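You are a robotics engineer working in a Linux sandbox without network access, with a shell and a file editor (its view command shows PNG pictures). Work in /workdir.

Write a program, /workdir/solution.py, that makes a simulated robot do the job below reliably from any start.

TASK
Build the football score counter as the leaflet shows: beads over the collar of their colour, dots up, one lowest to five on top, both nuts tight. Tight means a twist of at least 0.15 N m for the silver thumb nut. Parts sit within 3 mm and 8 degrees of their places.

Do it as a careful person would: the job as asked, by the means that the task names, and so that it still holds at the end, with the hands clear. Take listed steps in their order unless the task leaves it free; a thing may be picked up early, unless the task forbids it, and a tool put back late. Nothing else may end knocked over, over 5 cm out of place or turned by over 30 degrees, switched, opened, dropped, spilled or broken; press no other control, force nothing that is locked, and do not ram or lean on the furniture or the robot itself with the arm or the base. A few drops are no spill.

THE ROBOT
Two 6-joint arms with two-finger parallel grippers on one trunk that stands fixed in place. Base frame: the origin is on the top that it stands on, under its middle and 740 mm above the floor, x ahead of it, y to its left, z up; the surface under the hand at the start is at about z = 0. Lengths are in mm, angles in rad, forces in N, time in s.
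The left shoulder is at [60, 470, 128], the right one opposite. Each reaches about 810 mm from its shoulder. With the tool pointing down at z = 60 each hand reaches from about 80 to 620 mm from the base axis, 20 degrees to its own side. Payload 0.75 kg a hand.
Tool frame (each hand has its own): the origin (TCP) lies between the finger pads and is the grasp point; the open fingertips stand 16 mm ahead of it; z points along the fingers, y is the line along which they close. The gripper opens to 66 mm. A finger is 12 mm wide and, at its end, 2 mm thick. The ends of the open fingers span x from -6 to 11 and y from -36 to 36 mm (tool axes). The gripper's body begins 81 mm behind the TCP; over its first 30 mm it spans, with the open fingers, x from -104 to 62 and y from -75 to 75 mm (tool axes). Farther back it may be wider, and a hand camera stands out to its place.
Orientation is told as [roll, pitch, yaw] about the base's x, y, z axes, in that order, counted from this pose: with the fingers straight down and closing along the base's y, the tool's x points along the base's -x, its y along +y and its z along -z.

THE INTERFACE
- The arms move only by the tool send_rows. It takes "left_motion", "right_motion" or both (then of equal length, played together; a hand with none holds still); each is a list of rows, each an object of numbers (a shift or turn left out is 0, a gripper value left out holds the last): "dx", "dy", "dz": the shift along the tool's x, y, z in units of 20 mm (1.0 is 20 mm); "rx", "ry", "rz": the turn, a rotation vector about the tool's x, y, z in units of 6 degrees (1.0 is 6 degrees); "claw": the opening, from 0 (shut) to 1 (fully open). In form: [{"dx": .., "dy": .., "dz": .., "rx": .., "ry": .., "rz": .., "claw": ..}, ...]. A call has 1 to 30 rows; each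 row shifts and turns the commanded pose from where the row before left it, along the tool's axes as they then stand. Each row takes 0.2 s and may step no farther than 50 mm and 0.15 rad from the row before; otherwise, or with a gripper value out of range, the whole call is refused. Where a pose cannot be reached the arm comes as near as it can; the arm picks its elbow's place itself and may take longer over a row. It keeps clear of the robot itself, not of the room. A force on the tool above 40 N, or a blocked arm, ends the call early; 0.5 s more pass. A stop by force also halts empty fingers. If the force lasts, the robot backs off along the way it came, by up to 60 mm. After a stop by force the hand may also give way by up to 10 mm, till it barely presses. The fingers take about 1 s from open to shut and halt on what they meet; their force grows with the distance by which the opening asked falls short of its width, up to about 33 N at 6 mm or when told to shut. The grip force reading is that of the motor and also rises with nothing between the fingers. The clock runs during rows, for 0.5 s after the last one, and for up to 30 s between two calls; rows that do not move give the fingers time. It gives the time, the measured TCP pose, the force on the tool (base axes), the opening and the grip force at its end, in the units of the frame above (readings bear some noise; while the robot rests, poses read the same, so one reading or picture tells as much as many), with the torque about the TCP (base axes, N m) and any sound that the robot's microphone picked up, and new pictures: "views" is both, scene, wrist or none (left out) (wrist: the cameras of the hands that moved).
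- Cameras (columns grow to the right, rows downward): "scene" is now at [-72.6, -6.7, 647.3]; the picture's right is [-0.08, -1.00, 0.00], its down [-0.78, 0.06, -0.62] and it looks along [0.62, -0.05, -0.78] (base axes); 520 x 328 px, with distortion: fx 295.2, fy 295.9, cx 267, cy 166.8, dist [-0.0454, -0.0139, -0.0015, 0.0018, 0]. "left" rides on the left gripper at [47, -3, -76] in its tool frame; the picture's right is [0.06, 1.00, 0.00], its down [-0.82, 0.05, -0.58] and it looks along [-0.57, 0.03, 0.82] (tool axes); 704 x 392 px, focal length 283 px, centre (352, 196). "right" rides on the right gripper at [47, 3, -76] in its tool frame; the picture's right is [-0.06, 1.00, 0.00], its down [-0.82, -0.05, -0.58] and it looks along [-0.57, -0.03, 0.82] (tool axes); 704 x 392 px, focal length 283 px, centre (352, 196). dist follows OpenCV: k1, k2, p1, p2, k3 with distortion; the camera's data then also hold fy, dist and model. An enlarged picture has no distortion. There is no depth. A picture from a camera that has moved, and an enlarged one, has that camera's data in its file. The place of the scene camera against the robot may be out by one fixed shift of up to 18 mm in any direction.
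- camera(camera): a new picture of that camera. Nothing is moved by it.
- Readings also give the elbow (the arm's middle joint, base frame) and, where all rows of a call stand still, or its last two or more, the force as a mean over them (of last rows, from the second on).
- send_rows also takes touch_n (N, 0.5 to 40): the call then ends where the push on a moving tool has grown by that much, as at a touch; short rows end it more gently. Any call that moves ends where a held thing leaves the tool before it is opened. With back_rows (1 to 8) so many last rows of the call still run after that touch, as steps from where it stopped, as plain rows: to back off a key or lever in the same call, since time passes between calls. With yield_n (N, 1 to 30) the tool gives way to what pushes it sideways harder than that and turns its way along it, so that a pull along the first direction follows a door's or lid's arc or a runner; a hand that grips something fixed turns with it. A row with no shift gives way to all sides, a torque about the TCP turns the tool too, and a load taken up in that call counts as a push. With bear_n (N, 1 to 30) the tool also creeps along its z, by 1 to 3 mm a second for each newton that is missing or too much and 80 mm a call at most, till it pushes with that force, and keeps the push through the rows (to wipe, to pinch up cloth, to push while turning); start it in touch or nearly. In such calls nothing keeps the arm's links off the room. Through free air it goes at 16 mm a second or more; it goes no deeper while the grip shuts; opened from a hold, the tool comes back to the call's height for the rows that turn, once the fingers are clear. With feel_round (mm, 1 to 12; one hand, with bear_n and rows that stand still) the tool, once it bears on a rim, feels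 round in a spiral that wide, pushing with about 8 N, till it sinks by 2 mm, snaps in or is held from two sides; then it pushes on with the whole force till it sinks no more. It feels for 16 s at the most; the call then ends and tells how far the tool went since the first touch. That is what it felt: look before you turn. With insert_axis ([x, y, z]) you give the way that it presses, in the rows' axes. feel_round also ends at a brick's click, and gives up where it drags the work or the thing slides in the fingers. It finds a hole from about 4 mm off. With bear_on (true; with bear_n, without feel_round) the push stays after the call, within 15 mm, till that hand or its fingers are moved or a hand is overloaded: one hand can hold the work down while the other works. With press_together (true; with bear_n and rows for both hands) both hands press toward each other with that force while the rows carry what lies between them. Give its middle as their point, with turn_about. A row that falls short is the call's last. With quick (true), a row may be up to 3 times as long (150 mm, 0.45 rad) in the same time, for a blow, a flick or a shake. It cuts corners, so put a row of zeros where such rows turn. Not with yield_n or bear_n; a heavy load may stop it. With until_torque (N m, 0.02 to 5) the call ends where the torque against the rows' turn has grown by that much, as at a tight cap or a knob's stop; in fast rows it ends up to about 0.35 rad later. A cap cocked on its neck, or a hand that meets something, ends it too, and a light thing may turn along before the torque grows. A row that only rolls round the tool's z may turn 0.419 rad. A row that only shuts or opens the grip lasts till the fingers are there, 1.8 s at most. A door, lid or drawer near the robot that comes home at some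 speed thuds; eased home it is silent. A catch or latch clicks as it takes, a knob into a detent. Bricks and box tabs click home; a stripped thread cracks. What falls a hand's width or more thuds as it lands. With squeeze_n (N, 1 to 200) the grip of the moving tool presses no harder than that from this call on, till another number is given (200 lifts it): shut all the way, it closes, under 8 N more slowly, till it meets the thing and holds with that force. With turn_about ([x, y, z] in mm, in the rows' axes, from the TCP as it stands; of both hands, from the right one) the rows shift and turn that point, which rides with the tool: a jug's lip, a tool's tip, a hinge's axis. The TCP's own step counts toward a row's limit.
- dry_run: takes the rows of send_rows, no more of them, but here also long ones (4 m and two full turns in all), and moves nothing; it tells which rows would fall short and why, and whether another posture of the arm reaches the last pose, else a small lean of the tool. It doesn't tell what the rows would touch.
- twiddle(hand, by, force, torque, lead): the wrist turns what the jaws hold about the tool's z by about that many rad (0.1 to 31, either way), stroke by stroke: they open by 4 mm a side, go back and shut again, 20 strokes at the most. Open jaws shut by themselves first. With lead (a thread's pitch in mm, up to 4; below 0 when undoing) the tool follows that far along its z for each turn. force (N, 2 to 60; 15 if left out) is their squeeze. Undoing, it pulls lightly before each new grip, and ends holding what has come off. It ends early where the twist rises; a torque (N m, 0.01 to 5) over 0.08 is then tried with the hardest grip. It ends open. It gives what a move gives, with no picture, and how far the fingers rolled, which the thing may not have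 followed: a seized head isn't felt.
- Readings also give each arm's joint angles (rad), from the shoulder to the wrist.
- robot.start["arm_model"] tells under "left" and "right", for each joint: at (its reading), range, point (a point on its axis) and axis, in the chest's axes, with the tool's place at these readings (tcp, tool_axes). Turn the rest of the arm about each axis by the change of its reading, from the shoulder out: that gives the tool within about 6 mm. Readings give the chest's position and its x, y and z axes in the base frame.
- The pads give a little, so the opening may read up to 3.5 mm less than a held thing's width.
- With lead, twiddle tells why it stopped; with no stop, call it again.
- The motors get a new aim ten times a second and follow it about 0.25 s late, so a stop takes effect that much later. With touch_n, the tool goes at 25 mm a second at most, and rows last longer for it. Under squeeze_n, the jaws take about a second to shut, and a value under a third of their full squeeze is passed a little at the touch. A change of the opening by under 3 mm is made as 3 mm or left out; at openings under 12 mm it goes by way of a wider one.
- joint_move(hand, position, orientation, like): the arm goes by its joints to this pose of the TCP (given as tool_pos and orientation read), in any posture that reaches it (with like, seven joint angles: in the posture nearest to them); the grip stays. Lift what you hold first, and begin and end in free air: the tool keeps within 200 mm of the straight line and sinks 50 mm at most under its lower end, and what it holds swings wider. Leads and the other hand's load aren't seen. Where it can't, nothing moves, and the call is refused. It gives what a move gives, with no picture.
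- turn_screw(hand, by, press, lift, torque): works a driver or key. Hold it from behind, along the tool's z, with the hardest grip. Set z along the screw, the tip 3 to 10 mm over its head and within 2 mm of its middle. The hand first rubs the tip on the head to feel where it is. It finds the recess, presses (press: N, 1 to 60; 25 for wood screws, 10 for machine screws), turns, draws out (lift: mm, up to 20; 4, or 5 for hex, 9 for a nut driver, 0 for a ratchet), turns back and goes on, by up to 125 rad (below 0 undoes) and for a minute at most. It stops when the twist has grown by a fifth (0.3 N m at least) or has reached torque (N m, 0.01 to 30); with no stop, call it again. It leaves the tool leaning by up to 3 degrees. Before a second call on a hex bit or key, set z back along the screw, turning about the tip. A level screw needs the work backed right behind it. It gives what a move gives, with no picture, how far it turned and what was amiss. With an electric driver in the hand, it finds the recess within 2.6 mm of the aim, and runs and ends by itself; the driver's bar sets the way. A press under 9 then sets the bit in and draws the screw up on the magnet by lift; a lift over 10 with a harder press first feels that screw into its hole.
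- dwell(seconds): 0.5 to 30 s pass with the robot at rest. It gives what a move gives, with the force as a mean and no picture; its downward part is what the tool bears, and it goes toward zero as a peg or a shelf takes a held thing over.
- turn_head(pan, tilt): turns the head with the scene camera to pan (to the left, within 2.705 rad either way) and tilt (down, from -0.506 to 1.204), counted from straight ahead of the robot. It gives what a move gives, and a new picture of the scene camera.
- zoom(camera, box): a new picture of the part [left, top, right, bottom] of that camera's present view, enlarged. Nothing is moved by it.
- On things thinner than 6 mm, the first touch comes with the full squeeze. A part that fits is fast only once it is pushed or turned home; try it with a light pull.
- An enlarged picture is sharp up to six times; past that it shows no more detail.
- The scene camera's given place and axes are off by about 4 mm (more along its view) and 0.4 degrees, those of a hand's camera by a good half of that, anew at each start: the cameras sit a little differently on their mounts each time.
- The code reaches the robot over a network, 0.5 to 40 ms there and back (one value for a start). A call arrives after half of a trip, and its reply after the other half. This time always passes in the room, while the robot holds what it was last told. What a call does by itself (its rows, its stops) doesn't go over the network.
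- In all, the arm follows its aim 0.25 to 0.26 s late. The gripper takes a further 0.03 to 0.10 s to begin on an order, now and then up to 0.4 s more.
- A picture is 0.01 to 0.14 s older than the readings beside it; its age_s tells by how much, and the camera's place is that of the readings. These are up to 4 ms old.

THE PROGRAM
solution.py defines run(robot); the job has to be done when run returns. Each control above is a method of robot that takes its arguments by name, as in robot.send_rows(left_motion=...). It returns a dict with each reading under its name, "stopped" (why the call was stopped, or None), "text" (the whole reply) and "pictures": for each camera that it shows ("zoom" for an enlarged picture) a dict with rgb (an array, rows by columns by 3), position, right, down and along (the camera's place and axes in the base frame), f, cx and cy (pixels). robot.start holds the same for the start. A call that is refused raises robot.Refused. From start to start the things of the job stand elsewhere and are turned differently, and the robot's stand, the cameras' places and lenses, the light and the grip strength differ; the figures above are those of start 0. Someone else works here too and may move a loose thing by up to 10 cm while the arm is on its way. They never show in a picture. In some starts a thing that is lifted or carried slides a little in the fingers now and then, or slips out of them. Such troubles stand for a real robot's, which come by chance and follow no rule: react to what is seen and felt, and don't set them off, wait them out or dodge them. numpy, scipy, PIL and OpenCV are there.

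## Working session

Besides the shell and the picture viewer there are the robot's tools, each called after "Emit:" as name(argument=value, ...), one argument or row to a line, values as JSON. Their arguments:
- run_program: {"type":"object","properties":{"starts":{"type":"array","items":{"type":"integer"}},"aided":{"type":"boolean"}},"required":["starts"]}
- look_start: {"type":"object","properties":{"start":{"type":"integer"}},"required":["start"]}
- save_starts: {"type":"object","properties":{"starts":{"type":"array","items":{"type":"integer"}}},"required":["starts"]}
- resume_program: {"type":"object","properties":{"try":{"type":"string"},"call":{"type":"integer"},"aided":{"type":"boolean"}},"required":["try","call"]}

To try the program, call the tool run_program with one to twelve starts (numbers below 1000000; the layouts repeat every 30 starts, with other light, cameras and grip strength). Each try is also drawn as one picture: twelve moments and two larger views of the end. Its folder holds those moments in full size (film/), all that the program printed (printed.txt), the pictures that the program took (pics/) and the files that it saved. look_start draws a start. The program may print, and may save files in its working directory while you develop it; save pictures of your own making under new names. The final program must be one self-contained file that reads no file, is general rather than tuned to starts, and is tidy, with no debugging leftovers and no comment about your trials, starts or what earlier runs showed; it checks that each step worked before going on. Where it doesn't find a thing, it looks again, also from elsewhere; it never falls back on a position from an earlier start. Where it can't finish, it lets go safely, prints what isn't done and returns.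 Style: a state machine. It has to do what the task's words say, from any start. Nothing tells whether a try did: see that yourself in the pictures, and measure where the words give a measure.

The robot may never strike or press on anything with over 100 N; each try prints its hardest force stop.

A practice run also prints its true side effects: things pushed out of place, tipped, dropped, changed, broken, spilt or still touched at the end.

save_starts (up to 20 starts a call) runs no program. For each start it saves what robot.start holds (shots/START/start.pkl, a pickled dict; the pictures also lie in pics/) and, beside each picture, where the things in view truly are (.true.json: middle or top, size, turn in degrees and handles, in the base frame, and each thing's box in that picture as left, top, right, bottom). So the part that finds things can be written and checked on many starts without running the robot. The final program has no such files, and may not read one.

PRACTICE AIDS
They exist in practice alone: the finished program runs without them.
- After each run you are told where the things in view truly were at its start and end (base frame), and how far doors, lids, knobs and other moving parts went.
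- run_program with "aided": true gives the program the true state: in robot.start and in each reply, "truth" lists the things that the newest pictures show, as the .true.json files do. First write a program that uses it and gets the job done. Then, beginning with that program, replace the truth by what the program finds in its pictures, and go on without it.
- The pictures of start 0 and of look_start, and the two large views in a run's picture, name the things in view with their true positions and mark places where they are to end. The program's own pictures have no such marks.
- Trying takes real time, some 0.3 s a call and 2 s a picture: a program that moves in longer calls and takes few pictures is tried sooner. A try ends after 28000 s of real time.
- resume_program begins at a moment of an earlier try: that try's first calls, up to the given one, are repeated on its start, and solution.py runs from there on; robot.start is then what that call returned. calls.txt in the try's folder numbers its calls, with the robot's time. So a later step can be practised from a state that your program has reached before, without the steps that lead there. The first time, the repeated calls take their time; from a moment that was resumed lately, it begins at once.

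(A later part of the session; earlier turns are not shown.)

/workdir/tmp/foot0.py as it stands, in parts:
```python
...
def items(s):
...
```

```bash
cd /workdir && cat src/c_edges.py && cat dev/load.py && cat dev/kin.py
```

```text
# ---------------------------------------------------------------- pictures and edge fitting

# The change of Lab colour that an edge shows from inside to outside; zeros stand for any change.
ANY, RED, BLUE, LIGHTER, DARKER = range(5)
EDGE_COLOUR = np.array([[0, 0, 0], [0, -1.6, 0], [0, -0.4, 1.5], [1, 0, 0], [-1, 0, 0]], np.float32)
CHROMA_WEIGHT = np.array([1, 1.7, 1.7], np.float32)


class Picture:
    """A pinhole picture; `pose` is the camera's place (right, down, along) in the base frame."""

    def __init__(self, shot):
        rgb = np.ascontiguousarray(shot["rgb"])
        self.f, self.centre = float(shot["f"]), np.array([shot["cx"], shot["cy"]], float) - PIXEL_SHIFT
        if shot.get("dist") is not None:
            lens = np.array([[self.f, 0, self.centre[0]], [0, shot["fy"], self.centre[1]], [0, 0, 1]])
            plain = lens.copy()
            plain[1, 1] = self.f
            rgb = cv2.undistort(rgb, lens, np.asarray(shot["dist"], float), None, plain)
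        self.rgb = rgb
        self.lab = cv2.cvtColor(rgb.astype(np.float32) / 255, cv2.COLOR_RGB2Lab)
        self.size = np.array(rgb.shape[1::-1])
        axes = np.stack([shot["right"], shot["down"], shot["along"]], 1)
        self.pose = pose(Rotation.from_matrix(axes).as_matrix(), shot["position"])
        self.hidden = np.zeros(rgb.shape[:2], np.uint8)
        self._grain = {}

    def pixels(self, points):
        """Pixels of points given in the camera's frame."""
        return self.f * points[..., :2] / np.maximum(points[..., 2:], 1.0) + self.centre

    def project(self, points):
        return self.pixels(apply(inv(self.pose), points))

    def ray(self, pixel):
        flat = (np.asarray(pixel, float) - self.centre) / self.f
        return unit(np.concatenate([flat, np.ones(flat.shape[:-1] + (1,))], -1)) @ self.pose[:3, :3].T

    def at_height(self, pixel, z):
        ray = self.ray(pixel)
        return self.pose[:3, 3] + ray * (z - self.pose[2, 3]) / np.minimum(ray[..., 2:], -1e-3)

    def shows(self, pixels, margin=2):
        inside = np.all((pixels >= margin) & (pixels <= self.size - 1 - margin), -1)
        index = np.clip(np.rint(pixels), 0, self.size - 1).astype(int)
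        return inside & (self.hidden[index[..., 1], index[..., 0]] == 0)

    def hide(self, points, grow=0):
        """Marks the hull of these points (camera frame) as covered."""
        points = points[points[:, 2] > 5]
        if len(points) > 2:
            hull = cv2.convexHull(np.clip(self.pixels(points), -2e4, 2e4).astype(np.int32))
            cv2.fillConvexPoly(self.hidden, hull, 1)
            if grow >= 1:
                cv2.polylines(self.hidden, [hull], True, 1, int(2 * grow))

    def grain(self, blur):
        """Two channels that hold strength and doubled direction of the edges, smoothed by `blur`."""
        if "sharp" not in self._grain:
            smooth = cv2.GaussianBlur(self.lab * CHROMA_WEIGHT, (0, 0), 1.0)
            dx, dy = (cv2.Sobel(smooth, cv2.CV_32F, k, 1 - k, scale=0.125) for k in (1, 0))
            xx, yy, xy = (dx * dx).sum(2), (dy * dy).sum(2), (dx * dy).sum(2)
            self._grain["sharp"] = np.dstack([xx - yy, 2 * xy]) / (xx + yy + 2.0 ** 2)[..., None]
        if blur not in self._grain:
            free = self._grain["sharp"] * (self.hidden == 0)[..., None]
            self._grain[blur] = cv2.GaussianBlur(free, (0, 0), blur) * np.float32(np.hypot(1, blur / 1.6))
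        return self._grain[blur]

    def sample(self, pixels, image=None):
        """Colours at a 2-d array of pixels."""
        return cv2.remap(self.lab if image is None else image, pixels.astype(np.float32), None,
                         cv2.INTER_LINEAR, borderMode=cv2.BORDER_REPLICATE)


class Edges:
    """Points on the edges of a shape, with tangents, outward directions, kinds and group names."""

    def __init__(self):
        self.parts = []

    def add(self, points, tangents, outward, kind, group, keep=None):
        rows = np.concatenate(np.broadcast_arrays(points, tangents, outward), 1)
        rows = rows if keep is None else rows[keep]
        self.parts.append((rows, kind, group))

    def circle(self, centre, radius, count, kind, group, keep=None):
        """A level circle; keep(outward, points) picks the part that is in sight."""
        out = around(count)
        points = np.asarray(centre) + radius * out
        self.add(points, np.cross(UP, out), out, kind, group, None if keep is None else keep(out, points))

    def line(self, a, b, outward, count, kind, group):
        share = (np.arange(count)[:, None] + 0.5) / count
        self.add(a + (b - a) * share, unit(b - a), outward, kind, group)

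    def flanks(self, eye, centre, radius, low, high, count, kind, group):
        """The two outlines of an upright cylinder."""
        to_eye = (eye - centre) * [1, 1, 0]
        cos = radius / max(norm(to_eye), 1e-6)
        if cos < 0.8:
            for side in (-1, 1):
                out = cos * unit(to_eye) + side * np.sqrt(1 - cos * cos) * np.cross(UP, unit(to_eye))
                foot = np.asarray(centre) * [1, 1, 0] + radius * out
                self.line(foot + low * UP, foot + high * UP, out, count, kind, group)

    def done(self, keep=None):
        rows = np.concatenate([p[0] for p in self.parts])
        self.kind = np.concatenate([np.full(len(p[0]), p[1]) for p in self.parts])
        self.group = np.concatenate([np.full(len(p[0]), p[2]) for p in self.parts])
        if keep is not None:
            mask = keep(rows[:, :3], self.group)
            rows, self.kind, self.group = rows[mask], self.kind[mask], self.group[mask]
        self.points, self.tangents, self.outward = rows[:, :3], rows[:, 3:6], rows[:, 6:]
        return self


def behind_cylinder(eye, points, centre, radius, low, high):
    """Which points an upright cylinder hides from the eye."""
    way = eye - points
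    rise = np.where(np.abs(way[:, 2]) < 1e-6, 1e-6, way[:, 2])
    first, last = np.sort(np.stack([low - points[:, 2], high - points[:, 2]]) / rise, 0).clip(0, 1)
    offset = (np.asarray(centre) - points)[:, :2]
    nearest = np.clip((offset * way[:, :2]).sum(1) / ((way[:, :2] ** 2).sum(1) + 1e-9), first, last)
    return (last > first) & (np.linalg.norm(way[:, :2] * nearest[:, None] - offset, axis=1) < radius)


def edge_normals(picture, seen, edges):
    """Pixels and outward normals of edges whose shape stands at `seen` in the camera's frame."""
    points = apply(seen, edges.points)
    pixels = picture.pixels(points)
    along = unit(picture.pixels(points + 0.1 * edges.tangents @ seen[:3, :3].T) - pixels)
    normals = np.stack([along[:, 1], -along[:, 0]], 1)
    out = picture.pixels(points + 0.1 * edges.outward @ seen[:3, :3].T) - pixels
    return pixels, normals * np.where((normals * out).sum(1) < 0, -1, 1)[:, None]


def edge_profiles(picture, pixels, normals, kinds, reach):
    """The strength of the wanted colour change along each normal, and the offsets in pixels."""
    step = 0.5 if reach <= 6 else 1.0
    offsets = np.arange(-np.ceil(reach) - 4, np.ceil(reach) + 4.01, step)
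    line = pixels[:, None] + offsets[None, :, None] * normals[:, None]
    aside = normals[:, None, ::-1] * [1, -1]
    colours = sum(picture.sample(line + shift * aside) for shift in (-1.5, -0.5, 0.5, 1.5)) / 4
    change = ndimage.gaussian_filter1d(colours, 1.0 / step, axis=1, order=1) / step
    strength = np.where((kinds == ANY)[:, None], np.linalg.norm(change * CHROMA_WEIGHT, axis=2),
                        np.einsum("nsc,nc->ns", change, EDGE_COLOUR[kinds]))
    keep = np.abs(offsets) <= reach + 1
    return (strength * picture.shows(line))[:, keep].clip(0), offsets[keep]


def edge_candidates(strength, offsets, most=4):
    """Offsets and weights (0 to 1) of the strongest peaks of each profile."""
    left, mid, right = strength[:, :-2], strength[:, 1:-1], strength[:, 2:]
    height = np.where((mid > left) & (mid >= right) & (left > 0) & (right > 0), mid, 0)
    best = np.argsort(-height, axis=1)[:, :most]
    left, mid, right, height = (np.take_along_axis(a, best, 1) for a in (left, mid, right, height))
    fine = 0.5 * (left - right) / np.minimum(left - 2 * mid + right, -1e-6)
    where = offsets[1:-1][best] + fine.clip(-0.5, 0.5) * (offsets[1] - offsets[0])
    power = np.maximum(height - 0.7, 0) ** 2
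    return where, power / (power + 2.0 ** 2) * (0.5 + 0.5 * height / (height[:, :1] + 1e-6))


def score_poses(picture, edges, poses, blur):
    """How well each of these poses (base frame) lays the edges onto edges of the picture."""
    seen = (inv(picture.pose) @ np.asarray(poses)).astype(np.float32)
    turn = seen[:, :3, :3].transpose(0, 2, 1)
    points = edges.points.astype(np.float32) @ turn + seen[:, None, :3, 3]
    pixels = picture.pixels(points)
    tangents = edges.tangents.astype(np.float32) @ turn
    u, v = np.moveaxis(tangents[..., :2] * points[..., 2:] - points[..., :2] * tangents[..., 2:], -1, 0)
    grain = picture.sample(pixels, picture.grain(blur))
    match = (grain[..., 0] * (v * v - u * u) - grain[..., 1] * 2 * u * v) / (u * u + v * v + 1e-9)
    return (match * picture.shows(pixels)).mean(1)


def spread_poses(centre, covariance, picture, points, pitch, sigmas=3.0, most=3000):
    """A grid of poses round `centre`, so fine that the points' pixels move by about `pitch`."""
    root = np.linalg.cholesky(covariance)
    base = picture.project(apply(centre, points))
    moves = np.stack([(picture.project(apply(nudged(centre, 0.01 * step), points)) - base).ravel() * 100
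                      for step in root.T], 1) / np.sqrt(len(points))
    _, sizes, ways = np.linalg.svd(moves, full_matrices=False)
    while True:
        counts = np.floor(sigmas * sizes / pitch + 0.5).astype(int)
        if np.prod(2 * counts + 1.0) <= 2 * most:
            break
        pitch *= 1.15
    grid = np.array(list(itertools.product(*[np.arange(-n, n + 1) * pitch / max(s, 1e-9)
                                             for n, s in zip(counts, sizes)])))
    grid = grid[np.linalg.norm(grid, axis=1) <= sigmas]
    steps = grid @ ways @ root.T
    poses = np.tile(np.eye(4), (len(steps), 1, 1))
    poses[:, :3, :3] = Rotation.from_rotvec(steps[:, 3:]).as_matrix() @ centre[:3, :3]
    poses[:, :3, 3] = centre[:3, 3] + steps[:, :3]
    return poses, np.linalg.norm(grid, axis=1), pitch


class Fit:
    """A shape's pose as fitted to a picture, with the share of each edge group that was found."""

    def __init__(self, where, information, edges, support):
        self.pose, self.information = where, information
        self.edges, self.support = edges, support

    def found(self, *groups):
        """(mean support, number of points in sight) of these groups, or of all."""
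        mask = np.isfinite(self.support)
        if groups:
            mask &= np.isin(self.edges.group, groups)
        return (float(self.support[mask].mean()) if mask.any() else 0.0), int(mask.sum())


def fit_shape(picture, shape, guess, leeway, reaches, begin=None):
    """Refines the pose `guess` (base frame) of shape(eye) -> Edges in a picture.

    leeway is the spread of the guess: six sigmas (mm, rad) or a covariance.
    reaches lists how far edges are sought in each round, in pixels."""
    leeway = np.asarray(leeway, float)
    prior = np.diag(leeway ** -2) if leeway.ndim == 1 else np.linalg.inv(leeway)
    to_camera, where = inv(picture.pose), guess if begin is None else begin
    for reach in reaches:
        edges = shape(apply(inv(where), picture.pose[:3, 3]))
        pixels, normals = edge_normals(picture, to_camera @ where, edges)
        use = picture.shows(pixels, 3)
        support = np.full(len(use), np.nan)
        if use.sum() < 8:
            return Fit(where, prior, edges, support)
        pixels, normals, points = pixels[use], normals[use], edges.points[use]
        offsets, weights = edge_candidates(*edge_profiles(picture, pixels, normals, edges.kind[use], reach))
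        for width in np.geomspace(0.6 * reach, max(0.2 * reach, 0.6), 5):
            arms = points @ where[:3, :3].T
            seen = apply(to_camera, arms + where[:3, 3])
            misses = offsets - ((picture.pixels(seen) - pixels) * normals).sum(1, keepdims=True)
            shares = weights * np.exp(-0.5 * (misses / width) ** 2)
            trust = shares.sum(1) / (shares.sum(1) + 0.15)
            miss = (shares * misses).sum(1) / (shares.sum(1) + 1e-9)
            depth = np.maximum(seen[:, 2:], 1.0)
            slope = picture.f / depth * np.c_[normals, -(normals * seen[:, :2] / depth).sum(1)]
            slope = slope @ to_camera[:3, :3]
            jacobian = np.c_[slope, np.cross(arms, slope)]
            weighted = jacobian.T * trust / (2.0 * width) ** 2
            information = weighted @ jacobian + prior
            where = nudged(where, np.linalg.solve(information, weighted @ miss + prior @ gap(where, guess)))
        support[use] = (weights * np.exp(-0.5 * (misses / 1.2) ** 2)).max(1)
    fit = Fit(where, information, edges, support)
    fit.raw = (use, pixels + normals * ((shares * offsets).sum(1) / (shares.sum(1) + 1e-9))[:, None], normals, trust)  # DEV
    return fit
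import glob,json,pickle,os,sys,cv2,numpy as np
PIXEL_SHIFT=0.5
for _f in sorted(glob.glob('/workdir/src/*.py')): exec(compile(open(_f).read(),_f,'exec'))
def shot(png):
    d=json.load(open(png[:-4]+'.json')); d={k:(np.array(v) if isinstance(v,list) else v) for k,v in d.items()}
    d['rgb']=cv2.imread(png)[:,:,::-1].copy(); return d
def draw(pic,fit,scale=1,im=None):
    if im is None: im=cv2.resize(pic.rgb[:,:,::-1].copy(),None,fx=scale,fy=scale,interpolation=cv2.INTER_CUBIC)
    px=pic.project(apply(fit.pose,fit.edges.points))
    for p,s in zip(px,fit.support):
        if abs(p).max()>5000: continue
        c=(128,128,128) if not np.isfinite(s) else (0,255,255) if s>.35 else (255,0,255)
        cv2.circle(im,tuple(np.rint(((p+.5)*scale-.5)*16).astype(int)),12,c,-1,cv2.LINE_AA,4)
    return im
def sheet(ims,cols,out='/workdir/tmp/m.png',scale=1):
    h=max(i.shape[0] for i in ims); w=max(i.shape[1] for i in ims); Ts=[]
    for i in ims:
        t=np.zeros((h,w,3),np.uint8); t[:i.shape[0],:i.shape[1]]=i; Ts.append(t)
    while len(Ts)%cols: Ts.append(Ts[0]*0)
    im=np.vstack([np.hstack(Ts[i:i+cols]) for i in range(0,len(Ts),cols)])
    if scale!=1: im=cv2.resize(im,None,fx=scale,fy=scale,interpolation=cv2.INTER_AREA)
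    cv2.imwrite(out,im)
def label(im,t,y=14):
    cv2.putText(im,t,(3,y),0,0.45,(0,0,0),3); cv2.putText(im,t,(3,y),0,0.45,(255,255,255),1); return im
np.set_printoptions(precision=2,suppress=True,linewidth=170)
import numpy as np, pickle, time
from scipy.spatial.transform import Rotation as Rot
R0=np.diag([-1.,1,-1])
def RR(o): return Rot.from_euler('xyz',o).as_matrix()@R0
def rv(v): return Rot.from_rotvec(v).as_matrix()
def lg(R): return Rot.from_matrix(R).as_rotvec()
def T(R,p):
    M=np.eye(4); M[:3,:3]=R; M[:3,3]=p; return M
J=[0,1,3,4,5,6]
class Model:
    def __init__(s,start,h):
        m=start['arm_model'][h]; c=np.array(start['chest position'])
        s.at=np.array(m['at'])[J]; s.pt=np.array(m['point'])[J]+c; s.ax=np.array(m['axis'])[J]
        s.ax/=np.linalg.norm(s.ax,axis=1)[:,None]
        s.rng=np.array(m['range'])[J]
        s.T0=T(Rot.from_matrix(np.array(m['tool_axes']).T).as_matrix(),np.array(m['tcp'])+c)
    def fk(s,q,jac=False):
        M=np.eye(4); A=[];P=[]
        for i in range(6):
            A.append(M[:3,:3]@s.ax[i]); P.append(M[:3,:3]@s.pt[i]+M[:3,3])
            R=rv(s.ax[i]*(q[i]-s.at[i])); M=M@T(R,s.pt[i]-R@s.pt[i])
        M=M@s.T0
        if not jac: return M
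        A=np.array(A);P=np.array(P)
        return M,np.vstack([np.cross(A,M[:3,3]-P).T,A.T])
    def ik(s,X,q):
        q=np.array(q,float)
        for i in range(50):
            M,Jm=s.fk(q,True)
            e=np.r_[X[:3,3]-M[:3,3],lg(X[:3,:3]@M[:3,:3].T)]
            d=np.linalg.solve(Jm,e); q+=d*min(1,0.3/max(abs(d).max(),1e-9))
            if abs(d).max()<1e-7: break
        return q
def row(A,B):
    d=A[:3,:3].T@(B[:3,3]-A[:3,3])/20; w=np.degrees(lg(A[:3,:3].T@B[:3,:3]))/6
    return dict(zip(['dx','dy','dz','rx','ry','rz'],map(float,np.r_[d,w])))
def interp(A,B,step=45,rstep=0.14,n=None):
    w=lg(A[:3,:3].T@B[:3,:3]); d=B[:3,3]-A[:3,3]
    n=n or max(1,int(np.ceil(max(np.linalg.norm(d)/step,np.linalg.norm(w)/rstep))))
    return [T(A[:3,:3]@rv(w*k/n),A[:3,3]+d*k/n) for k in range(1,n+1)]
class Dev:
    def __init__(s,robot):
        s.robot=robot; s.r=robot.start; s.log=[]; s.n=0
        s.cmd={h:s.pose(h) for h in('left','right')}
    def pose(s,h): return T(RR(s.r[h+'_orientation']),s.r[h+'_tool_pos'])
    def q(s,h): return np.array(s.r[h+'_joint angles'])[J]
    def rec(s,kind,r,**k):
        s.n+=1
        e={a:b for a,b in r.items() if a!='pictures'}
        e['pictures']={c:{a:b for a,b in p.items() if a!='rgb'} for c,p in r.get('pictures',{}).items()}
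        s.log.append(dict(n=s.n,kind=kind,r=e,cmd={h:c.copy() for h,c in s.cmd.items()},**k))
        if 'left_tool_pos' in r: s.r=r
        return r
    def play(s,paths,claw=None,still=0,**k):
        n=max(len(p) for p in paths.values())+still; mo={}
        for h,p in paths.items():
            rows=[]
            for X in p: rows.append(row(s.cmd[h],X)); s.cmd[h]=X
            rows+=[{} for _ in range(n-len(rows))]
            if claw is not None: rows[0]['claw']=claw
            mo[h+'_motion']=rows
        return s.rec('rows',s.robot.send_rows(**mo,**k))
    def go(s,claw=None,still=0,step=45,opt={},**t):
        return s.play({h:interp(s.cmd[h],X,step) for h,X in t.items()},claw,still,**opt)
    def cam(s,c,**k): return s.rec('cam',s.robot.camera(camera=c),**k)
    def zoom(s,c,box,**k): return s.rec('zoom',s.robot.zoom(camera=c,box=[float(b) for b in box]),cam=c,**k)
    def save(s): pickle.dump((s.robot.start,s.log),open('log.pkl','wb'))
def down(p,yaw=0,pitch=0): return T(rv([0,0,np.radians(yaw)])@rv([0,np.radians(pitch),0])@R0,p)
def boxat(u,v,z,W=704,H=392):
    w,h=W/z,H/z; l=min(max(u-w/2,0),W-w); t=min(max(v-h/2,0),H-h)
    return [l,t,l+w,t+h]
```

```bash
cd /workdir && cat tmp/foot0.py && cat tmp/an2.py && cat solution.py
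```

```text
exec(open('/workdir/dev/load.py').read())
G=dict(L=60.04,W=41.,H=19.7,cr=22.17,ct=3.8,sp=32.,rr=4.96,sh=164.4,tr=3.,top=187.,fr=1.98,ch=1.29,Hb=2.35,fi=.2)
def foot_shape(eye,g=G,tips=True):
    e=Edges(); half=np.array([g['L'],g['W'],0])
    for ax in(0,1):
        for s in(-1,1):
            out=s*np.eye(3)[ax]; al=np.eye(3)[1-ax]*(half[1-ax]-4); mid=out*half[ax]
            vis=eye@out>half[ax]
            n=int(half[1-ax]/2)
            ev=unit((eye-mid-UP*g['H'])*(1-np.eye(3)[1-ax])); nn=unit(out-ev*(ev@out))
            if not vis:
                o=mid+UP*g['H']+g['fi']*(nn-out-UP); e.line(o-al,o+al,out,n,ANY,'top')
            elif (eye@out-half[ax])/eye[2]>.5:
                o=mid+UP*g['Hb']; e.line(o-al,o+al,out,n,ANY,'bottom')
    rods=[np.array([s*g['sp'],0,0]) for s in(-1,1)]
    for c,k in zip(rods,(RED,BLUE)):
        e.circle(c+UP*(g['H']+g['ct']),g['cr'],48,k,'collar')
        if tips:
            e.flanks(eye,c,g['rr'],g['H']+40,g['sh']-2,24,ANY,'rod')
            e.flanks(eye,c,g['tr'],g['sh']+3,g['top']-2,12,ANY,'thread')
            e.circle(c+UP*g['sh'],g['rr'],24,ANY,'shoulder')
            e.circle(c+UP*(g['top']-g['ch']),g['tr']-.1,20,ANY,'end',lambda o,P:o@unit((eye-c)*[1,1,0])<0)
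            e.circle(c+UP*g['top'],g['fr'],16,ANY,'flat')
    def keep(P,grp):
        m=np.ones(len(P),bool)
        for c in rods:
            own=np.linalg.norm((P-c)[:,:2],axis=1)<5.5
            m&=own|~behind_cylinder(eye,P,c,g['rr']+1,0,g['top'])
            m&=~((grp=='shoulder')&behind_cylinder(eye,P,c,g['tr']+.3,g['sh'],g['top']))
        return m
    return e.done(keep)
def collars(pic):
    a,b=pic.lab[...,1],pic.lab[...,2]; out=[]
    for m in((a>20)&(a>b*.9),(b<-12)):
        n,lab,st,c=cv2.connectedComponentsWithStats(m.astype(np.uint8)); out.append([(c[i],st[i,4]) for i in range(1,n) if st[i,4]>150])
    return out
def hide_fingers(pic,tool,opening=66):
    for s in(-1,1):
        P=np.array([[x*sx,s*(opening/2+y),z] for x,ys,z in((9,(-2,5),19),(32,(-2,26),-55)) for y in ys for sx in(-1,1)])
        pic.hide(apply(inv(pic.pose)@tool,P),3)
FOOT={0:(305,29,-93),2:(302,8,-21),7:(265,-33,130),12:(233,-37,82)}
sys.path.insert(0,'/workdir/dev'); import kin
def items(s):
    st,log=pickle.load(open(f'/workdir/runs/008_start{s}/log.pkl','rb'))
    fs=[f for f in sorted(glob.glob(f'/workdir/runs/008_start{s}/pics/*.png')) if '000_' not in f]
    es=[e for e in log if e['kind']!='rows']; assert len(es)==len(fs)
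    last=None;k=0
    for e in log:
        if e['kind']=='rows': last=e; continue
        f=fs[k];k+=1
        h=e.get('cam') or list(e['r']['pictures'])[0]
        yield st,f,h,e.get('tag'),last
def track(pic,W,prev=None):
    cs=collars(pic); g=W if prev is None else prev
    if prev is None:
        want=[pic.project(apply(W,[sx*G['sp'],0,G['H']])) for sx in(-1,1)]
        best=min(((r[0],b[0]) for r in cs[0] for b in cs[1]),key=lambda p:norm(p[0]-want[0])+norm(p[1]-want[1])+3*norm(p[0]-p[1]-want[0]+want[1]),default=None)
        if best is None: return None
        R=swing(pic.ray((want[0]+want[1])/2),pic.ray((best[0]+best[1])/2)); c=pic.pose[:3,3]
        g=pose(R@W[:3,:3],c+R@(W[:3,3]-c))
    z=pic.f/283
    f=fit_shape(pic,lambda e:foot_shape(e,tips=False),g,[20,20,20,.05,.05,.1],[8*z,4*z,3])
    cov=np.linalg.inv(f.information)*16
    eye=apply(inv(f.pose),pic.pose[:3,3]); e=foot_shape(eye); e.done(lambda P,g:(P[:,2]>100)&pic.shows(pic.project(apply(f.pose,P))))
    if len(e.points)<10: return None
    ps,d,pitch=spread_poses(f.pose,cov,pic,e.points,1.5*z)
    sc=score_poses(pic,e,ps,max(1,round(pitch/2)))-.005*d**2
    f2=fit_shape(pic,foot_shape,f.pose,cov*4,[3*z,2*z,3],begin=ps[np.argmax(sc)]); f2.n=(len(ps),pitch,sc.max(),d[np.argmax(sc)])
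    return f2
exec(open('/workdir/dev/load.py').read()); sys.path.insert(0,'dev'); import kin
out=pickle.load(open('tmp/meas.pkl','rb'))
U=np.array([1,1,1,RAD,RAD,RAD])
def grav(M,q):
    X,Jm=M.fk(q,True)
    # gravity torque of a 1 kg hand at 120 behind tcp plus links
    tau=np.zeros(6); Mm=np.eye(4);A=[];P=[]
    for i in range(6):
        A.append(Mm[:3,:3]@M.ax[i]); P.append(apply(Mm,M.pt[i])); R=rot(M.ax[i]*(q[i]-M.at[i])); Mm=Mm@pose(R,M.pt[i]-R@M.pt[i])
    ms=[(1,.8,(P[1]+P[2])/2),(2,.7,(P[2]+P[4])/2),(5,.8,apply(X,[-10,0,-120]))]
    for last,m,c in ms:
        for i in range(last+1): tau[i]+=A[i]@np.cross(c-P[i],[0,0,-9.81*m])/1000
    return tau
for s in(0,2,7,12):
  for h in('left','right'):
    D=[d for d in out if d['s']==s and d['h']==h and d['q']>.68 and d['qt'][0]>.5 and d['tag']!='step']
    M=kin.Model(D[0]['st'],h); rows=[]
    for d in D:
        r=d['last']['r']; X=kin.T(kin.RR(r[h+'_orientation']),r[h+'_tool_pos']); q=M.ik(X,np.array(r[h+'_joint angles'])[kin.J])
        rows.append((q,grav(M,q),inv(M.fk(q))@d['cam'],inv(d['cam'])@d['fit'],d['W']))
    for name,mask in(('off',[1]*6+[0]*6),('off+flex',[1]*6+[0,1,1,1,1,0])):
        def res(p,raw=False):
            o=[]
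            for q,g,C,seen,W in rows:
                cam=M.fk(q+p[:6]*RAD+mask[6:]*p[6:12]*RAD*g)@nudged(C,p[12:18]*U)
                W2=nudged(W,np.array([p[18],p[19],0,0,0,p[20]])*U); tip=pose(None,[0,0,187])
                o.append(gap(W2@tip,cam@seen@tip)/U)
            o=np.array(o)
            if raw: return o
            return np.r_[(o/[.3,.3,.3,.05,.05,.05]).ravel(),p[:6]/3,p[6:12]/2,p[12:15]/2.5,p[15:18]/.25,p[18:]/.3]
        p=least_squares(res,np.zeros(21)).x
        print(s,h,len(D),name,'rms',res(p,True).std(0),'off',p[:6],'flex',p[7:11] if 'flex' in name else '','cam',p[12:18])
import sys; sys.path.insert(0,'/workdir/dev')
from kin import *
def run(robot):
    d=Dev(robot); rng=np.random.default_rng(1); M={h:Model(robot.start,h) for h in('left','right')}
    for P in([250,90,260],[400,250,70],[230,30,240]):
        X={'left':down(P,-40),'right':down(np.array(P)*[1,-1,1]+[0,-130*(P[1]<100),0],40)}
        d.go(left=down([300,200,260],-40),right=down([300,-250,260],40)); d.go(**X,still=2)
        q0={h:M[h].ik(X[h],d.q(h)) for h in M}
        for k in range(22):
            amp=[.03,.015,.008][k%3]
            d.play({h:[M[h].fk(q0[h]+rng.uniform(-1,1,6)*amp*[.6,1.5,1,1,1,1])] for h in M},still=[0,1,3,0][k%4])
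            if k%7==6: d.play({h:[d.cmd[h]] for h in M},still=8)
    d.cam('left'); d.save()
```

View /workdir/start0/pics/000_scene.png

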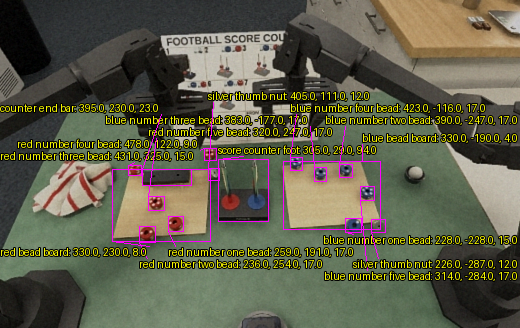

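```bash
cd /workdir && ls runs/007_start0/pics runs/006_start0/pics runs/005_start0/pics shots/0 shots/0/pics | head -150; cat shots/0/pics/000_scene.true.json | head -c 3000; cat tmp/mont.py
```

```text
runs/005_start0/pics:
000_left.json
000_left.png
000_right.json
000_right.png
000_scene.json
000_scene.png
107_left.json
107_left.png
108_zoom.json
108_zoom.png
109_zoom.json
109_zoom.png
110_zoom.json
110_zoom.png

runs/006_start0/pics:
000_left.json
000_left.png
000_right.json
000_right.png
000_scene.json
000_scene.png
003_left.json
003_left.png

runs/007_start0/pics:
000_left.json
000_left.png
000_right.json
000_right.png
000_scene.json
000_scene.png
003_left.json
003_left.png
004_zoom.json
004_zoom.png
005_right.json
005_right.png
006_zoom.json
006_zoom.png
009_left.json
009_left.png
010_zoom.json
010_zoom.png
011_right.json
011_right.png
012_zoom.json
012_zoom.png
015_left.json
015_left.png
016_zoom.json
016_zoom.png
020_left.json
020_left.png
021_zoom.json
021_zoom.png

shots/0:
pics
start.pkl

shots/0/pics:
000_left.json
000_left.png
000_left.true.json
000_right.json
000_right.png
000_right.true.json
000_scene.json
000_scene.png
000_scene.true.json
{"time_s": 0.0, "things": [{"name": "score counter foot", "centre": [305.0, 29.0, 94.0], "size": [120.0, 82.0, 187.0], "yaw": -93.0, "tilt": 0, "foot_top_z": [0.0, 187.0], "box": [218, 159, 268, 221]}, {"name": "red number one bead", "centre": [259.0, 191.0, 17.0], "size": [32.0, 32.0, 18.0], "yaw": -169.0, "tilt": 0, "foot_top_z": [8.0, 26.0], "box": [168, 216, 183, 231]}, {"name": "red number two bead", "centre": [236.0, 254.0, 17.0], "size": [32.0, 32.0, 18.0], "yaw": -174.0, "tilt": 0, "foot_top_z": [8.0, 26.0], "box": [139, 226, 155, 242]}, {"name": "red number three bead", "centre": [431.0, 325.0, 15.0], "size":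 [32.0, 32.0, 18.0], "yaw": 11.0, "tilt": 30, "foot_top_z": [-2.0, 32.0], "box": [128, 165, 141, 175]}, {"name": "red number four bead", "centre": [478.0, 122.0, 9.0], "size": [32.0, 32.0, 18.0], "yaw": -42.0, "tilt": 0, "foot_top_z": [0.0, 18.0], "box": [204, 148, 216, 160]}, {"name": "red number five bead", "centre": [320.0, 247.0, 17.0], "size": [32.0, 32.0, 18.0], "yaw": -31.0, "tilt": 0, "foot_top_z": [8.0, 26.0], "box": [148, 196, 164, 210]}, {"name": "blue number one bead", "centre": [228.0, -228.0, 15.0], "size": [32.0, 32.0, 18.0], "yaw": 44.0, "tilt": 28, "foot_top_z": [-4.0, 33.0], "box": [345, 218, 361, 232]}, {"name": "blue number two bead", "centre": [390.0, -247.0, 17.0], "size": [32.0, 32.0, 18.0], "yaw": 97.0, "tilt": 0, "foot_top_z": [8.0, 26.0], "box": [339, 164, 352, 177]}, {"name": "blue number three bead", "centre": [383.0, -177.0, 17.0], "size": [32.0, 32.0, 18.0], "yaw": 83.0, "tilt": 0, "foot_top_z": [8.0, 26.0], "box": [314, 167, 326, 181]}, {"name": "blue number four bead", "centre": [423.0, -116.0, 17.0], "size": [32.0, 32.0, 18.0], "yaw": 60.0, "tilt": 0, "foot_top_z": [8.0, 26.0], "box": [290, 157, 302, 170]}, {"name": "blue number five bead", "centre": [314.0, -284.0, 17.0], "size": [32.0, 32.0, 18.0], "yaw": -127.0, "tilt": 0, "foot_top_z": [8.0, 26.0], "box": [360, 186, 374, 200]}, {"name": "counter end bar", "centre": [395.0, 230.0, 23.0], "size": [120.0, 36.0, 14.0], "yaw": -90.0, "tilt": 0, "foot_top_z": [16.0, 30.0], "box": [142, 169, 191, 185]}, {"name": "silver thumb nut", "centre": [405.0, 111.0, 12.0], "size": [28.0, 28.0, 19.0], "yaw": 44.0, "tilt": 50, "foot_top_z": [-9.0, 33.0], "box": [208, 168, 219, 180]}, {"name": "silver thumb nut", "centre": [226.0, -287.0, 12.0], "size": [28.0, 28.0, 19.0], "yaw": -26.0, "tilt": 53, "foot_top_z":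 [-7.0, 32.0], "box": [371, 219, 385, 232]}, {"name": "red bead board", "centre": [330.0, 230.0, 8.0], "size": [220.0, 190.0, 16.0], "yaw": -90.0, "tilt": 0, "foot_top_z": [0.0, 16.0], "box": [112, 169, 210, 241]}, {"name": "blue bead board", "centre": [330.0, -190.0, 4.0], "size": [220.0, 190.0, 8.0], "yaw": -90.0, "tilt": 0, "foot_top_z": [0.0, 8.0], "box": [283, 161, 380, 229]}]}import sys, cv2, numpy as np
# usage: mont.py out cols scale files...
out,cols,sc=sys.argv[1],int(sys.argv[2]),float(sys.argv[3])
ims=[cv2.imread(f) for f in sys.argv[4:]]
h=max(i.shape[0] for i in ims); w=max(i.shape[1] for i in ims)
T=[]
for f,i in zip(sys.argv[4:],ims):
    t=np.zeros((h,w,3),np.uint8); t[:i.shape[0],:i.shape[1]]=i
    t=cv2.resize(t,None,fx=sc,fy=sc,interpolation=cv2.INTER_AREA if sc<1 else cv2.INTER_CUBIC)
    cv2.putText(t,f.split('/')[-1][:-4],(3,12),0,0.4,(0,255,255),1); T.append(t)
while len(T)%cols: T.append(T[0]*0)
cv2.imwrite(out,np.vstack([np.hstack(T[i:i+cols]) for i in range(0,len(T),cols)]))
```

```bash
cd /workdir && python tmp/mont.py tmp/m.png 2 1 runs/007_start0/pics/003_left.png runs/007_start0/pics/004_zoom.png runs/007_start0/pics/009_left.png runs/007_start0/pics/010_zoom.png runs/007_start0/pics/011_right.png runs/007_start0/pics/012_zoom.png runs/007_start0/pics/016_zoom.png runs/007_start0/pics/021_zoom.png
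```

```text
(no output)
```

View /workdir/tmp/m.png

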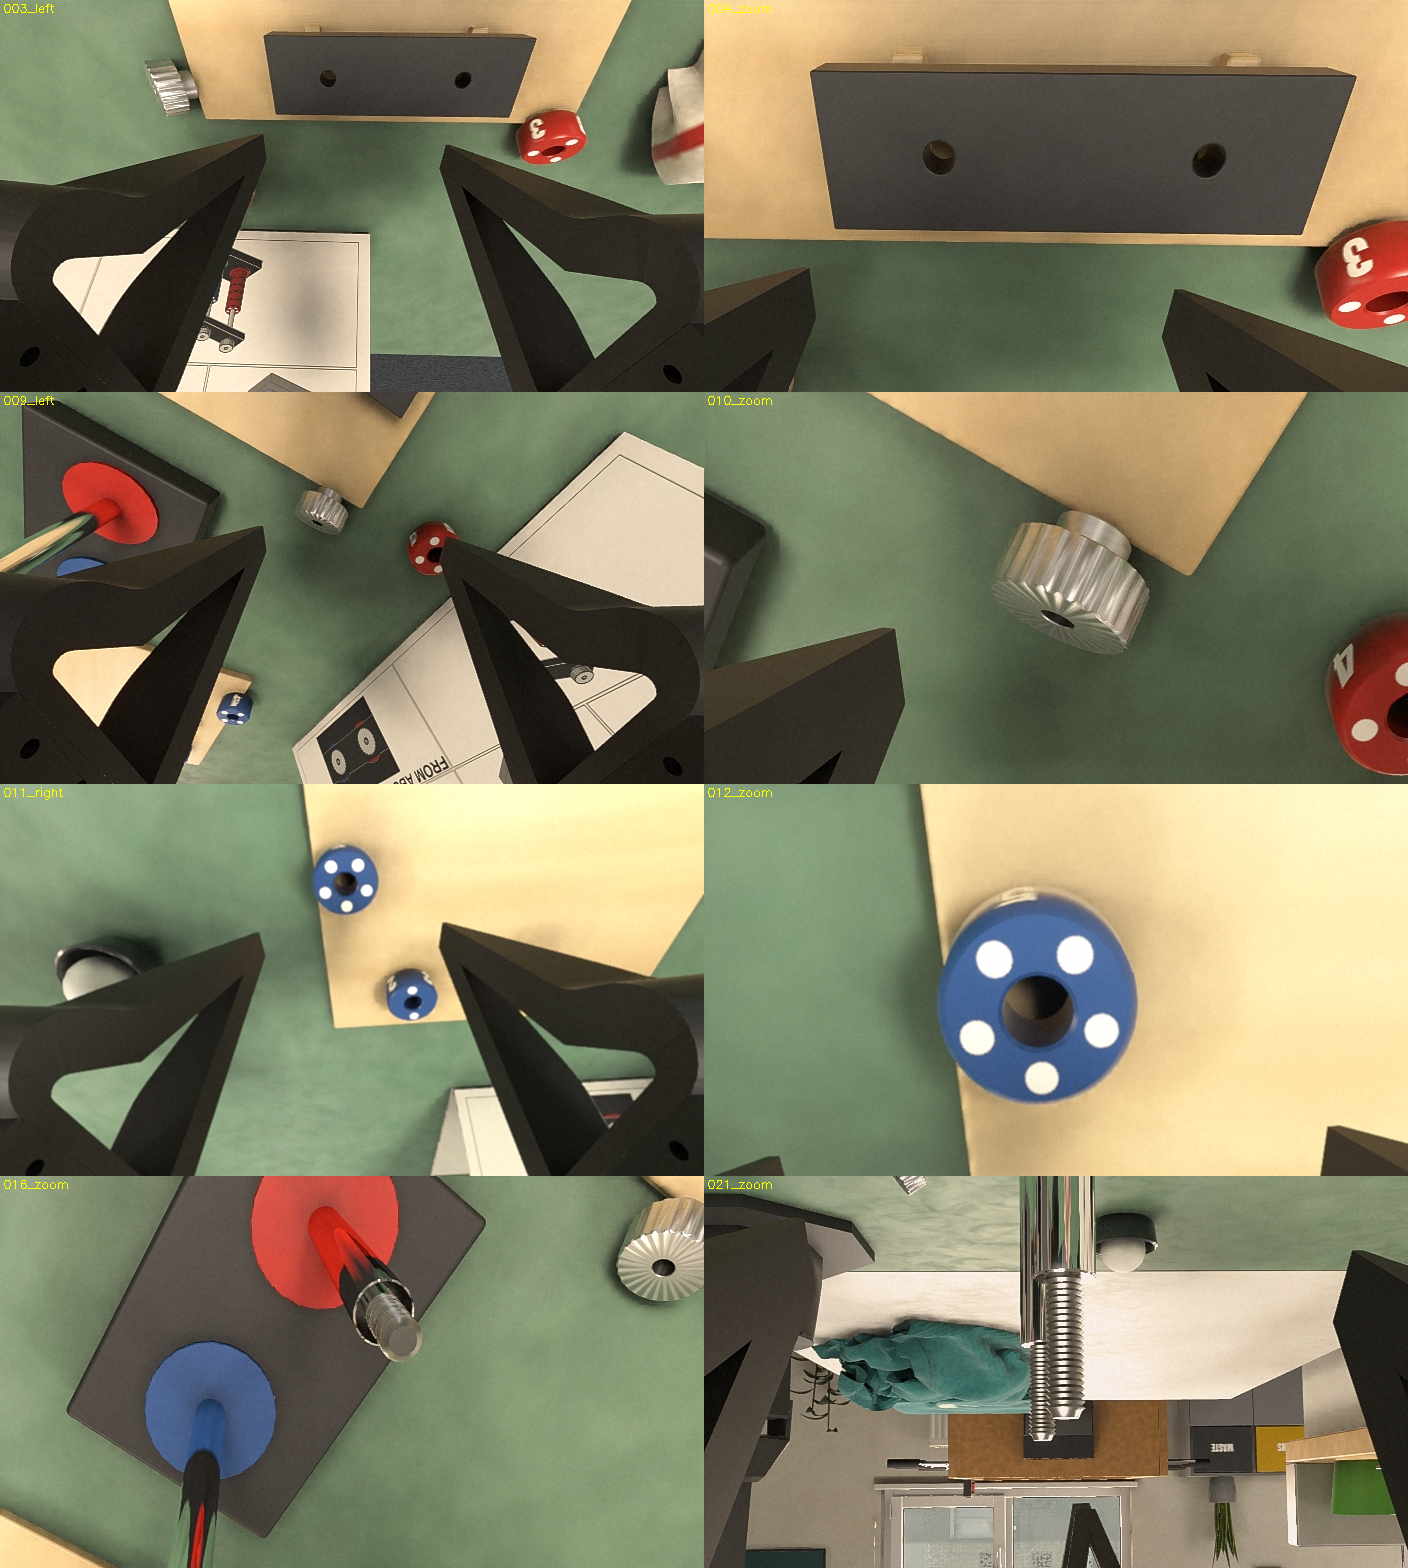

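```bash
cd /workdir && python -c "
import pickle,numpy as np
np.set_printoptions(precision=4,suppress=True,linewidth=170)
for s in (0,7):
  st=pickle.load(open(f'shots/{s}/start.pkl','rb'))
  for h in ('left','right')[:2 if s==0 else 1]:
    m=st['arm_model'][h]
    for k,v in m.items(): print(h,k,np.array(v).tolist())
    print(st[h+'_joint angles'],st[h+'_tool_pos'],st['chest position'])
print(st['text'][:600])
print({k:v for k,v in st['pictures']['scene'].items() if k!='rgb'})
"; tail -n 12 runs/010_start19/calls.txt | cut -c1-300
```

```text
left at [0.89256, 0.22602, 0.0, 1.27933, -0.00087, 1.64829, 0.89082]
left range [[-3.05433, 3.05433], [-1.81514, 1.22173], [0.0, 0.0], [0.03491, 3.10669], [-3.05433, 3.05433], [-1.8326, 2.19911], [-3.05433, 3.05433]]
left point [[60.0, 470.0, -48.0], [60.0, 470.0, 0.0], [60.0, 470.0, 0.0], [138.6, 372.5, 279.1], [263.8, 217.1, 292.1], [326.4, 139.3, 298.6], [325.7, 140.4, 193.9]]
left axis [[0.0, 0.0, -1.0], [0.7787, 0.6274, 0.0], [0.0, 0.0, 0.0], [0.7787, 0.6274, 0.0], [-0.6261, 0.777, -0.0653], [0.7786, 0.6275, 0.0008], [0.007, -0.01, 0.9999]]
left slides [False, False, False, False, False, False, False]
left tcp [325.1, 141.3, 98.9]
left tool_axes [[-1.0, 0.0009, 0.0063], [0.001, 1.0, 0.01], [-0.0062, 0.01, -0.9999]]
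[0.892, 0.227, 0.0, 1.279, 0.0, 1.648, 0.89] [325.0, 141.3, 226.9] [-0.3, -0.1, 127.9]
right at [0.93794, 0.47019, 0.0, 0.90967, -0.00105, 1.77552, 0.93532]
right range [[-3.05433, 3.05433], [-1.81514, 1.22173], [0.0, 0.0], [0.03491, 3.10669], [-3.05433, 3.05433], [-1.8326, 2.19911], [-3.05433, 3.05433]]
right point [[60.0, -470.0, -48.0], [60.0, -470.0, 0.0], [60.0, -470.0, 0.0], [171.8, -317.6, 240.5], [287.9, -159.3, 278.5], [346.0, -80.1, 297.5], [345.2, -81.3, 192.8]]
right axis [[0.0, 0.0, 1.0], [-0.8063, 0.5914, 0.0], [0.0, 0.0, 0.0], [-0.8063, 0.5914, 0.0], [0.5807, 0.7917, 0.1899], [-0.8062, 0.5916, -0.001], [-0.0073, -0.0116, -0.9999]]
right slides [False, False, False, False, False, False, False]
right tcp [344.6, -82.4, 97.8]
right tool_axes [[-1.0, -0.0016, 0.0065], [-0.0017, 0.9999, -0.0116], [-0.0065, -0.0116, -0.9999]]
[0.937, 0.469, 0.0, 0.909, -0.002, 1.775, 0.935] [344.7, -82.4, 225.7] [-0.3, -0.1, 127.9]
left at [0.96447, 0.64874, 0.0, 0.60109, 0.00035, 1.9073, 0.9622]
left range [[-3.05433, 3.05433], [-1.81514, 1.22173], [0.0, 0.0], [0.03491, 3.10669], [-3.05433, 3.05433], [-1.8326, 2.19911], [-3.05433, 3.05433]]
left point [[60.0, 470.0, -48.0], [60.0, 470.0, 0.0], [60.0, 470.0, 0.0], [190.3, 282.1, 203.1], [298.4, 126.1, 266.2], [352.5, 48.1, 297.8], [351.6, 49.4, 193.1]]
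left axis [[0.0, 0.0, -1.0], [0.8218, 0.5698, 0.0], [0.0, 0.0, 0.0], [0.8218, 0.5698, 0.0], [-0.5407, 0.7798, -0.3155], [0.8218, 0.5697, -0.0003], [0.0091, -0.0126, 0.9999]]
left slides [False, False, False, False, False, False, False]
left tcp [350.8, 50.6, 98.1]
left tool_axes [[-1.0, 0.0015, 0.0083], [0.0017, 0.9999, 0.0126], [-0.0083, 0.0126, -0.9999]]
[0.965, 0.649, 0.0, 0.6, 0.0, 1.908, 0.962] [350.9, 50.7, 225.9] [0.1, 0.1, 127.9]
time_s: 0.0
left_tool_pos: [350.9, 50.7, 225.9]
left_orientation: [0.012, 0.009, -0.002]
left_wrist_force: [-0.1, 0.9, -0.8]
left_torque: [-0.06, -0.04, 0.02]
left_opening: 65.9
left_grasp_force: 0.0
left_joint angles: [0.965, 0.649, 0.0, 0.6, 0.0, 1.908, 0.962]
left_elbow: [189.8, 282.2, 331.0]
right_tool_pos: [298.3, -190.7, 257.1]
right_orientation: [-0.007, 0.004, 0.0]
right_wrist_force: [-0.3, 0.2, -0.4]
right_torque: [-0.03, -0.03, 0.03]
right_opening: 65.9
right_grasp_force: 0.1
right_joint angles: [0.866, 0.037, 0.0, 1.431, -0.002, 1.684, 0.864]
right_elbow: [106.2, -416.0, 425.8]
ches
{'position': array([-75.4, -13.2, 644.7]), 'right': array([-0.1546, -0.988 ,  0.    ]), 'down': array([-0.7898,  0.1236, -0.6008]), 'along': array([ 0.5936, -0.0929, -0.7994]), 'f': 293.4, 'cx': 267.0, 'cy': 166.8, 'fy': 294.2, 'dist': array([-0.0454, -0.0139, -0.0015,  0.0018,  0.    ]), 'model': 'radial', 'age_s': 0.029}
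71 81.8 s send_rows
72 84.1 s send_rows
73 85.5 s send_rows
74 86.4 s send_rows
75 87.4 s send_rows
76 88.3 s send_rows
77 89.7 s send_rows
78 90.4 s send_rows
79 91.2 s send_rows
80 93.5 s send_rows
81 94.5 s send_rows
82 94.5 s camera
```

```bash
cd /workdir && python -c "
import json,numpy as np
for s in range(30):
    T={}
    ns=[]
    for c in ('scene','left','right'):
        for t in json.load(open(f'shots/{s}/pics/000_{c}.true.json'))['things']:
            T[(t['name'],tuple(t['centre']))]=t
    o=[]
    for (n,c),t in T.items():
        if 'foot' in n: o.insert(0,'F%d,%d,y%d'%(c[0],c[1],t['yaw']))
        elif 'nut' in n: o.append('N%d,%d,%d,t%d'%(*c,t['tilt']))
        elif 'end bar' in n: o.append('B%d,%d,%d,y%d,t%d'%(*c,t['yaw'],t['tilt']))
    print(s,' '.join(o),'tilted beads',sum('number' in n and t['tilt']>5 for (n,c),t in T.items()),len(T))
"
```

```text
0 F305,29,y-93 B395,230,23,y-90,t0 N405,111,12,t50 N226,-287,12,t53 tilted beads 2 16
1 F267,67,y-89 B396,273,16,y127,t8 N305,176,18,t0 N297,-14,14,t90 tilted beads 2 16
2 F302,8,y-21 B440,314,14,y-158,t6 N448,131,10,t0 N294,-284,18,t0 tilted beads 2 16
3 F305,89,y-88 B382,297,15,y90,t28 N435,229,10,t0 N351,-59,18,t0 tilted beads 0 16
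4 F405,-459,y91 F255,-45,y-99 B379,166,18,y-167,t12 N409,91,10,t0 N342,-283,18,t0 tilted beads 2 16
5 F320,-90,y162 B444,205,16,y-132,t9 N387,111,18,t0 N271,-345,18,t0 tilted beads 2 16
6 F253,42,y-16 B339,212,14,y-27,t6 N227,248,18,t0 N292,-154,18,t0 tilted beads 1 16
7 F265,-33,y130 B437,259,14,y174,t6 N435,169,12,t49 N293,-323,18,t0 tilted beads 0 16
8 F264,27,y120 B432,256,19,y138,t12 N385,104,12,t45 N325,-297,18,t0 tilted beads 1 16
9 F346,-32,y95 B462,79,7,y97,t0 N405,192,18,t0 N419,-289,18,t0 tilted beads 2 16
10 F240,-34,y-166 B234,231,19,y-8,t9 N302,73,18,t0 N287,-144,18,t0 tilted beads 4 16
11 F260,20,y-90 B345,230,23,y-90,t0 N385,120,10,t3 N280,-282,18,t0 tilted beads 2 16
12 F233,-37,y82 B295,180,23,y-90,t0 N380,146,10,t0 N320,-300,18,t0 tilted beads 3 16
13 F275,55,y-90 B345,280,23,y-90,t0 N405,233,10,t0 N301,-244,18,t0 tilted beads 3 16
14 F289,76,y-34 B420,168,7,y98,t0 N298,295,18,t0 N215,-194,18,t0 tilted beads 0 16
15 F337,11,y-84 B470,271,7,y82,t0 N380,319,18,t0 N368,-266,18,t0 tilted beads 2 16
16 F289,51,y-16 B434,359,14,y-39,t7 N381,160,12,t49 N247,-167,18,t0 tilted beads 2 16
17 F277,67,y-171 B312,282,20,y-52,t5 N329,191,18,t0 N170,-64,12,t45 tilted beads 4 16
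18 F356,1,y7 B380,264,23,y-145,t9 N466,125,10,t0 N300,-139,18,t0 tilted beads 0 16
19 F161,62,y127 B295,280,23,y-90,t0 N232,175,18,t0 N243,-249,18,t0 tilted beads 2 16
20 F347,11,y31 B469,225,7,y-83,t0 N419,124,18,t0 N402,-98,18,t0 tilted beads 1 16
21 F350,-48,y-164 B444,271,15,y33,t8 N467,168,10,t0 N425,-357,12,t49 tilted beads 0 16
22 F328,-53,y-166 B436,237,14,y140,t7 N344,97,18,t0 N323,-291,18,t0 tilted beads 1 16
23 F189,46,y7 B295,230,23,y-90,t0 N301,112,10,t4 N100,-322,10,t180 tilted beads 2 16
24 F327,-28,y89 B374,248,20,y-120,t16 N379,98,18,t0 N243,-184,18,t0 tilted beads 1 16
25 F298,91,y166 B395,280,23,y-90,t0 N328,279,18,t0 N422,-180,18,t0 tilted beads 2 16
26 F288,-22,y-96 B347,173,23,y-92,t0 N326,269,18,t0 N370,-226,18,t0 tilted beads 4 16
27 F321,78,y153 B394,240,23,y93,t0 N466,224,10,t0 N427,-61,12,t49 tilted beads 2 16
28 F298,41,y8 B415,321,15,y180,t0 N347,211,18,t0 N429,-226,18,t0 tilted beads 3 16
29 F310,56,y-102 B405,377,12,y137,t17 N366,297,18,t0 N197,-85,18,t0 tilted beads 2 16
```

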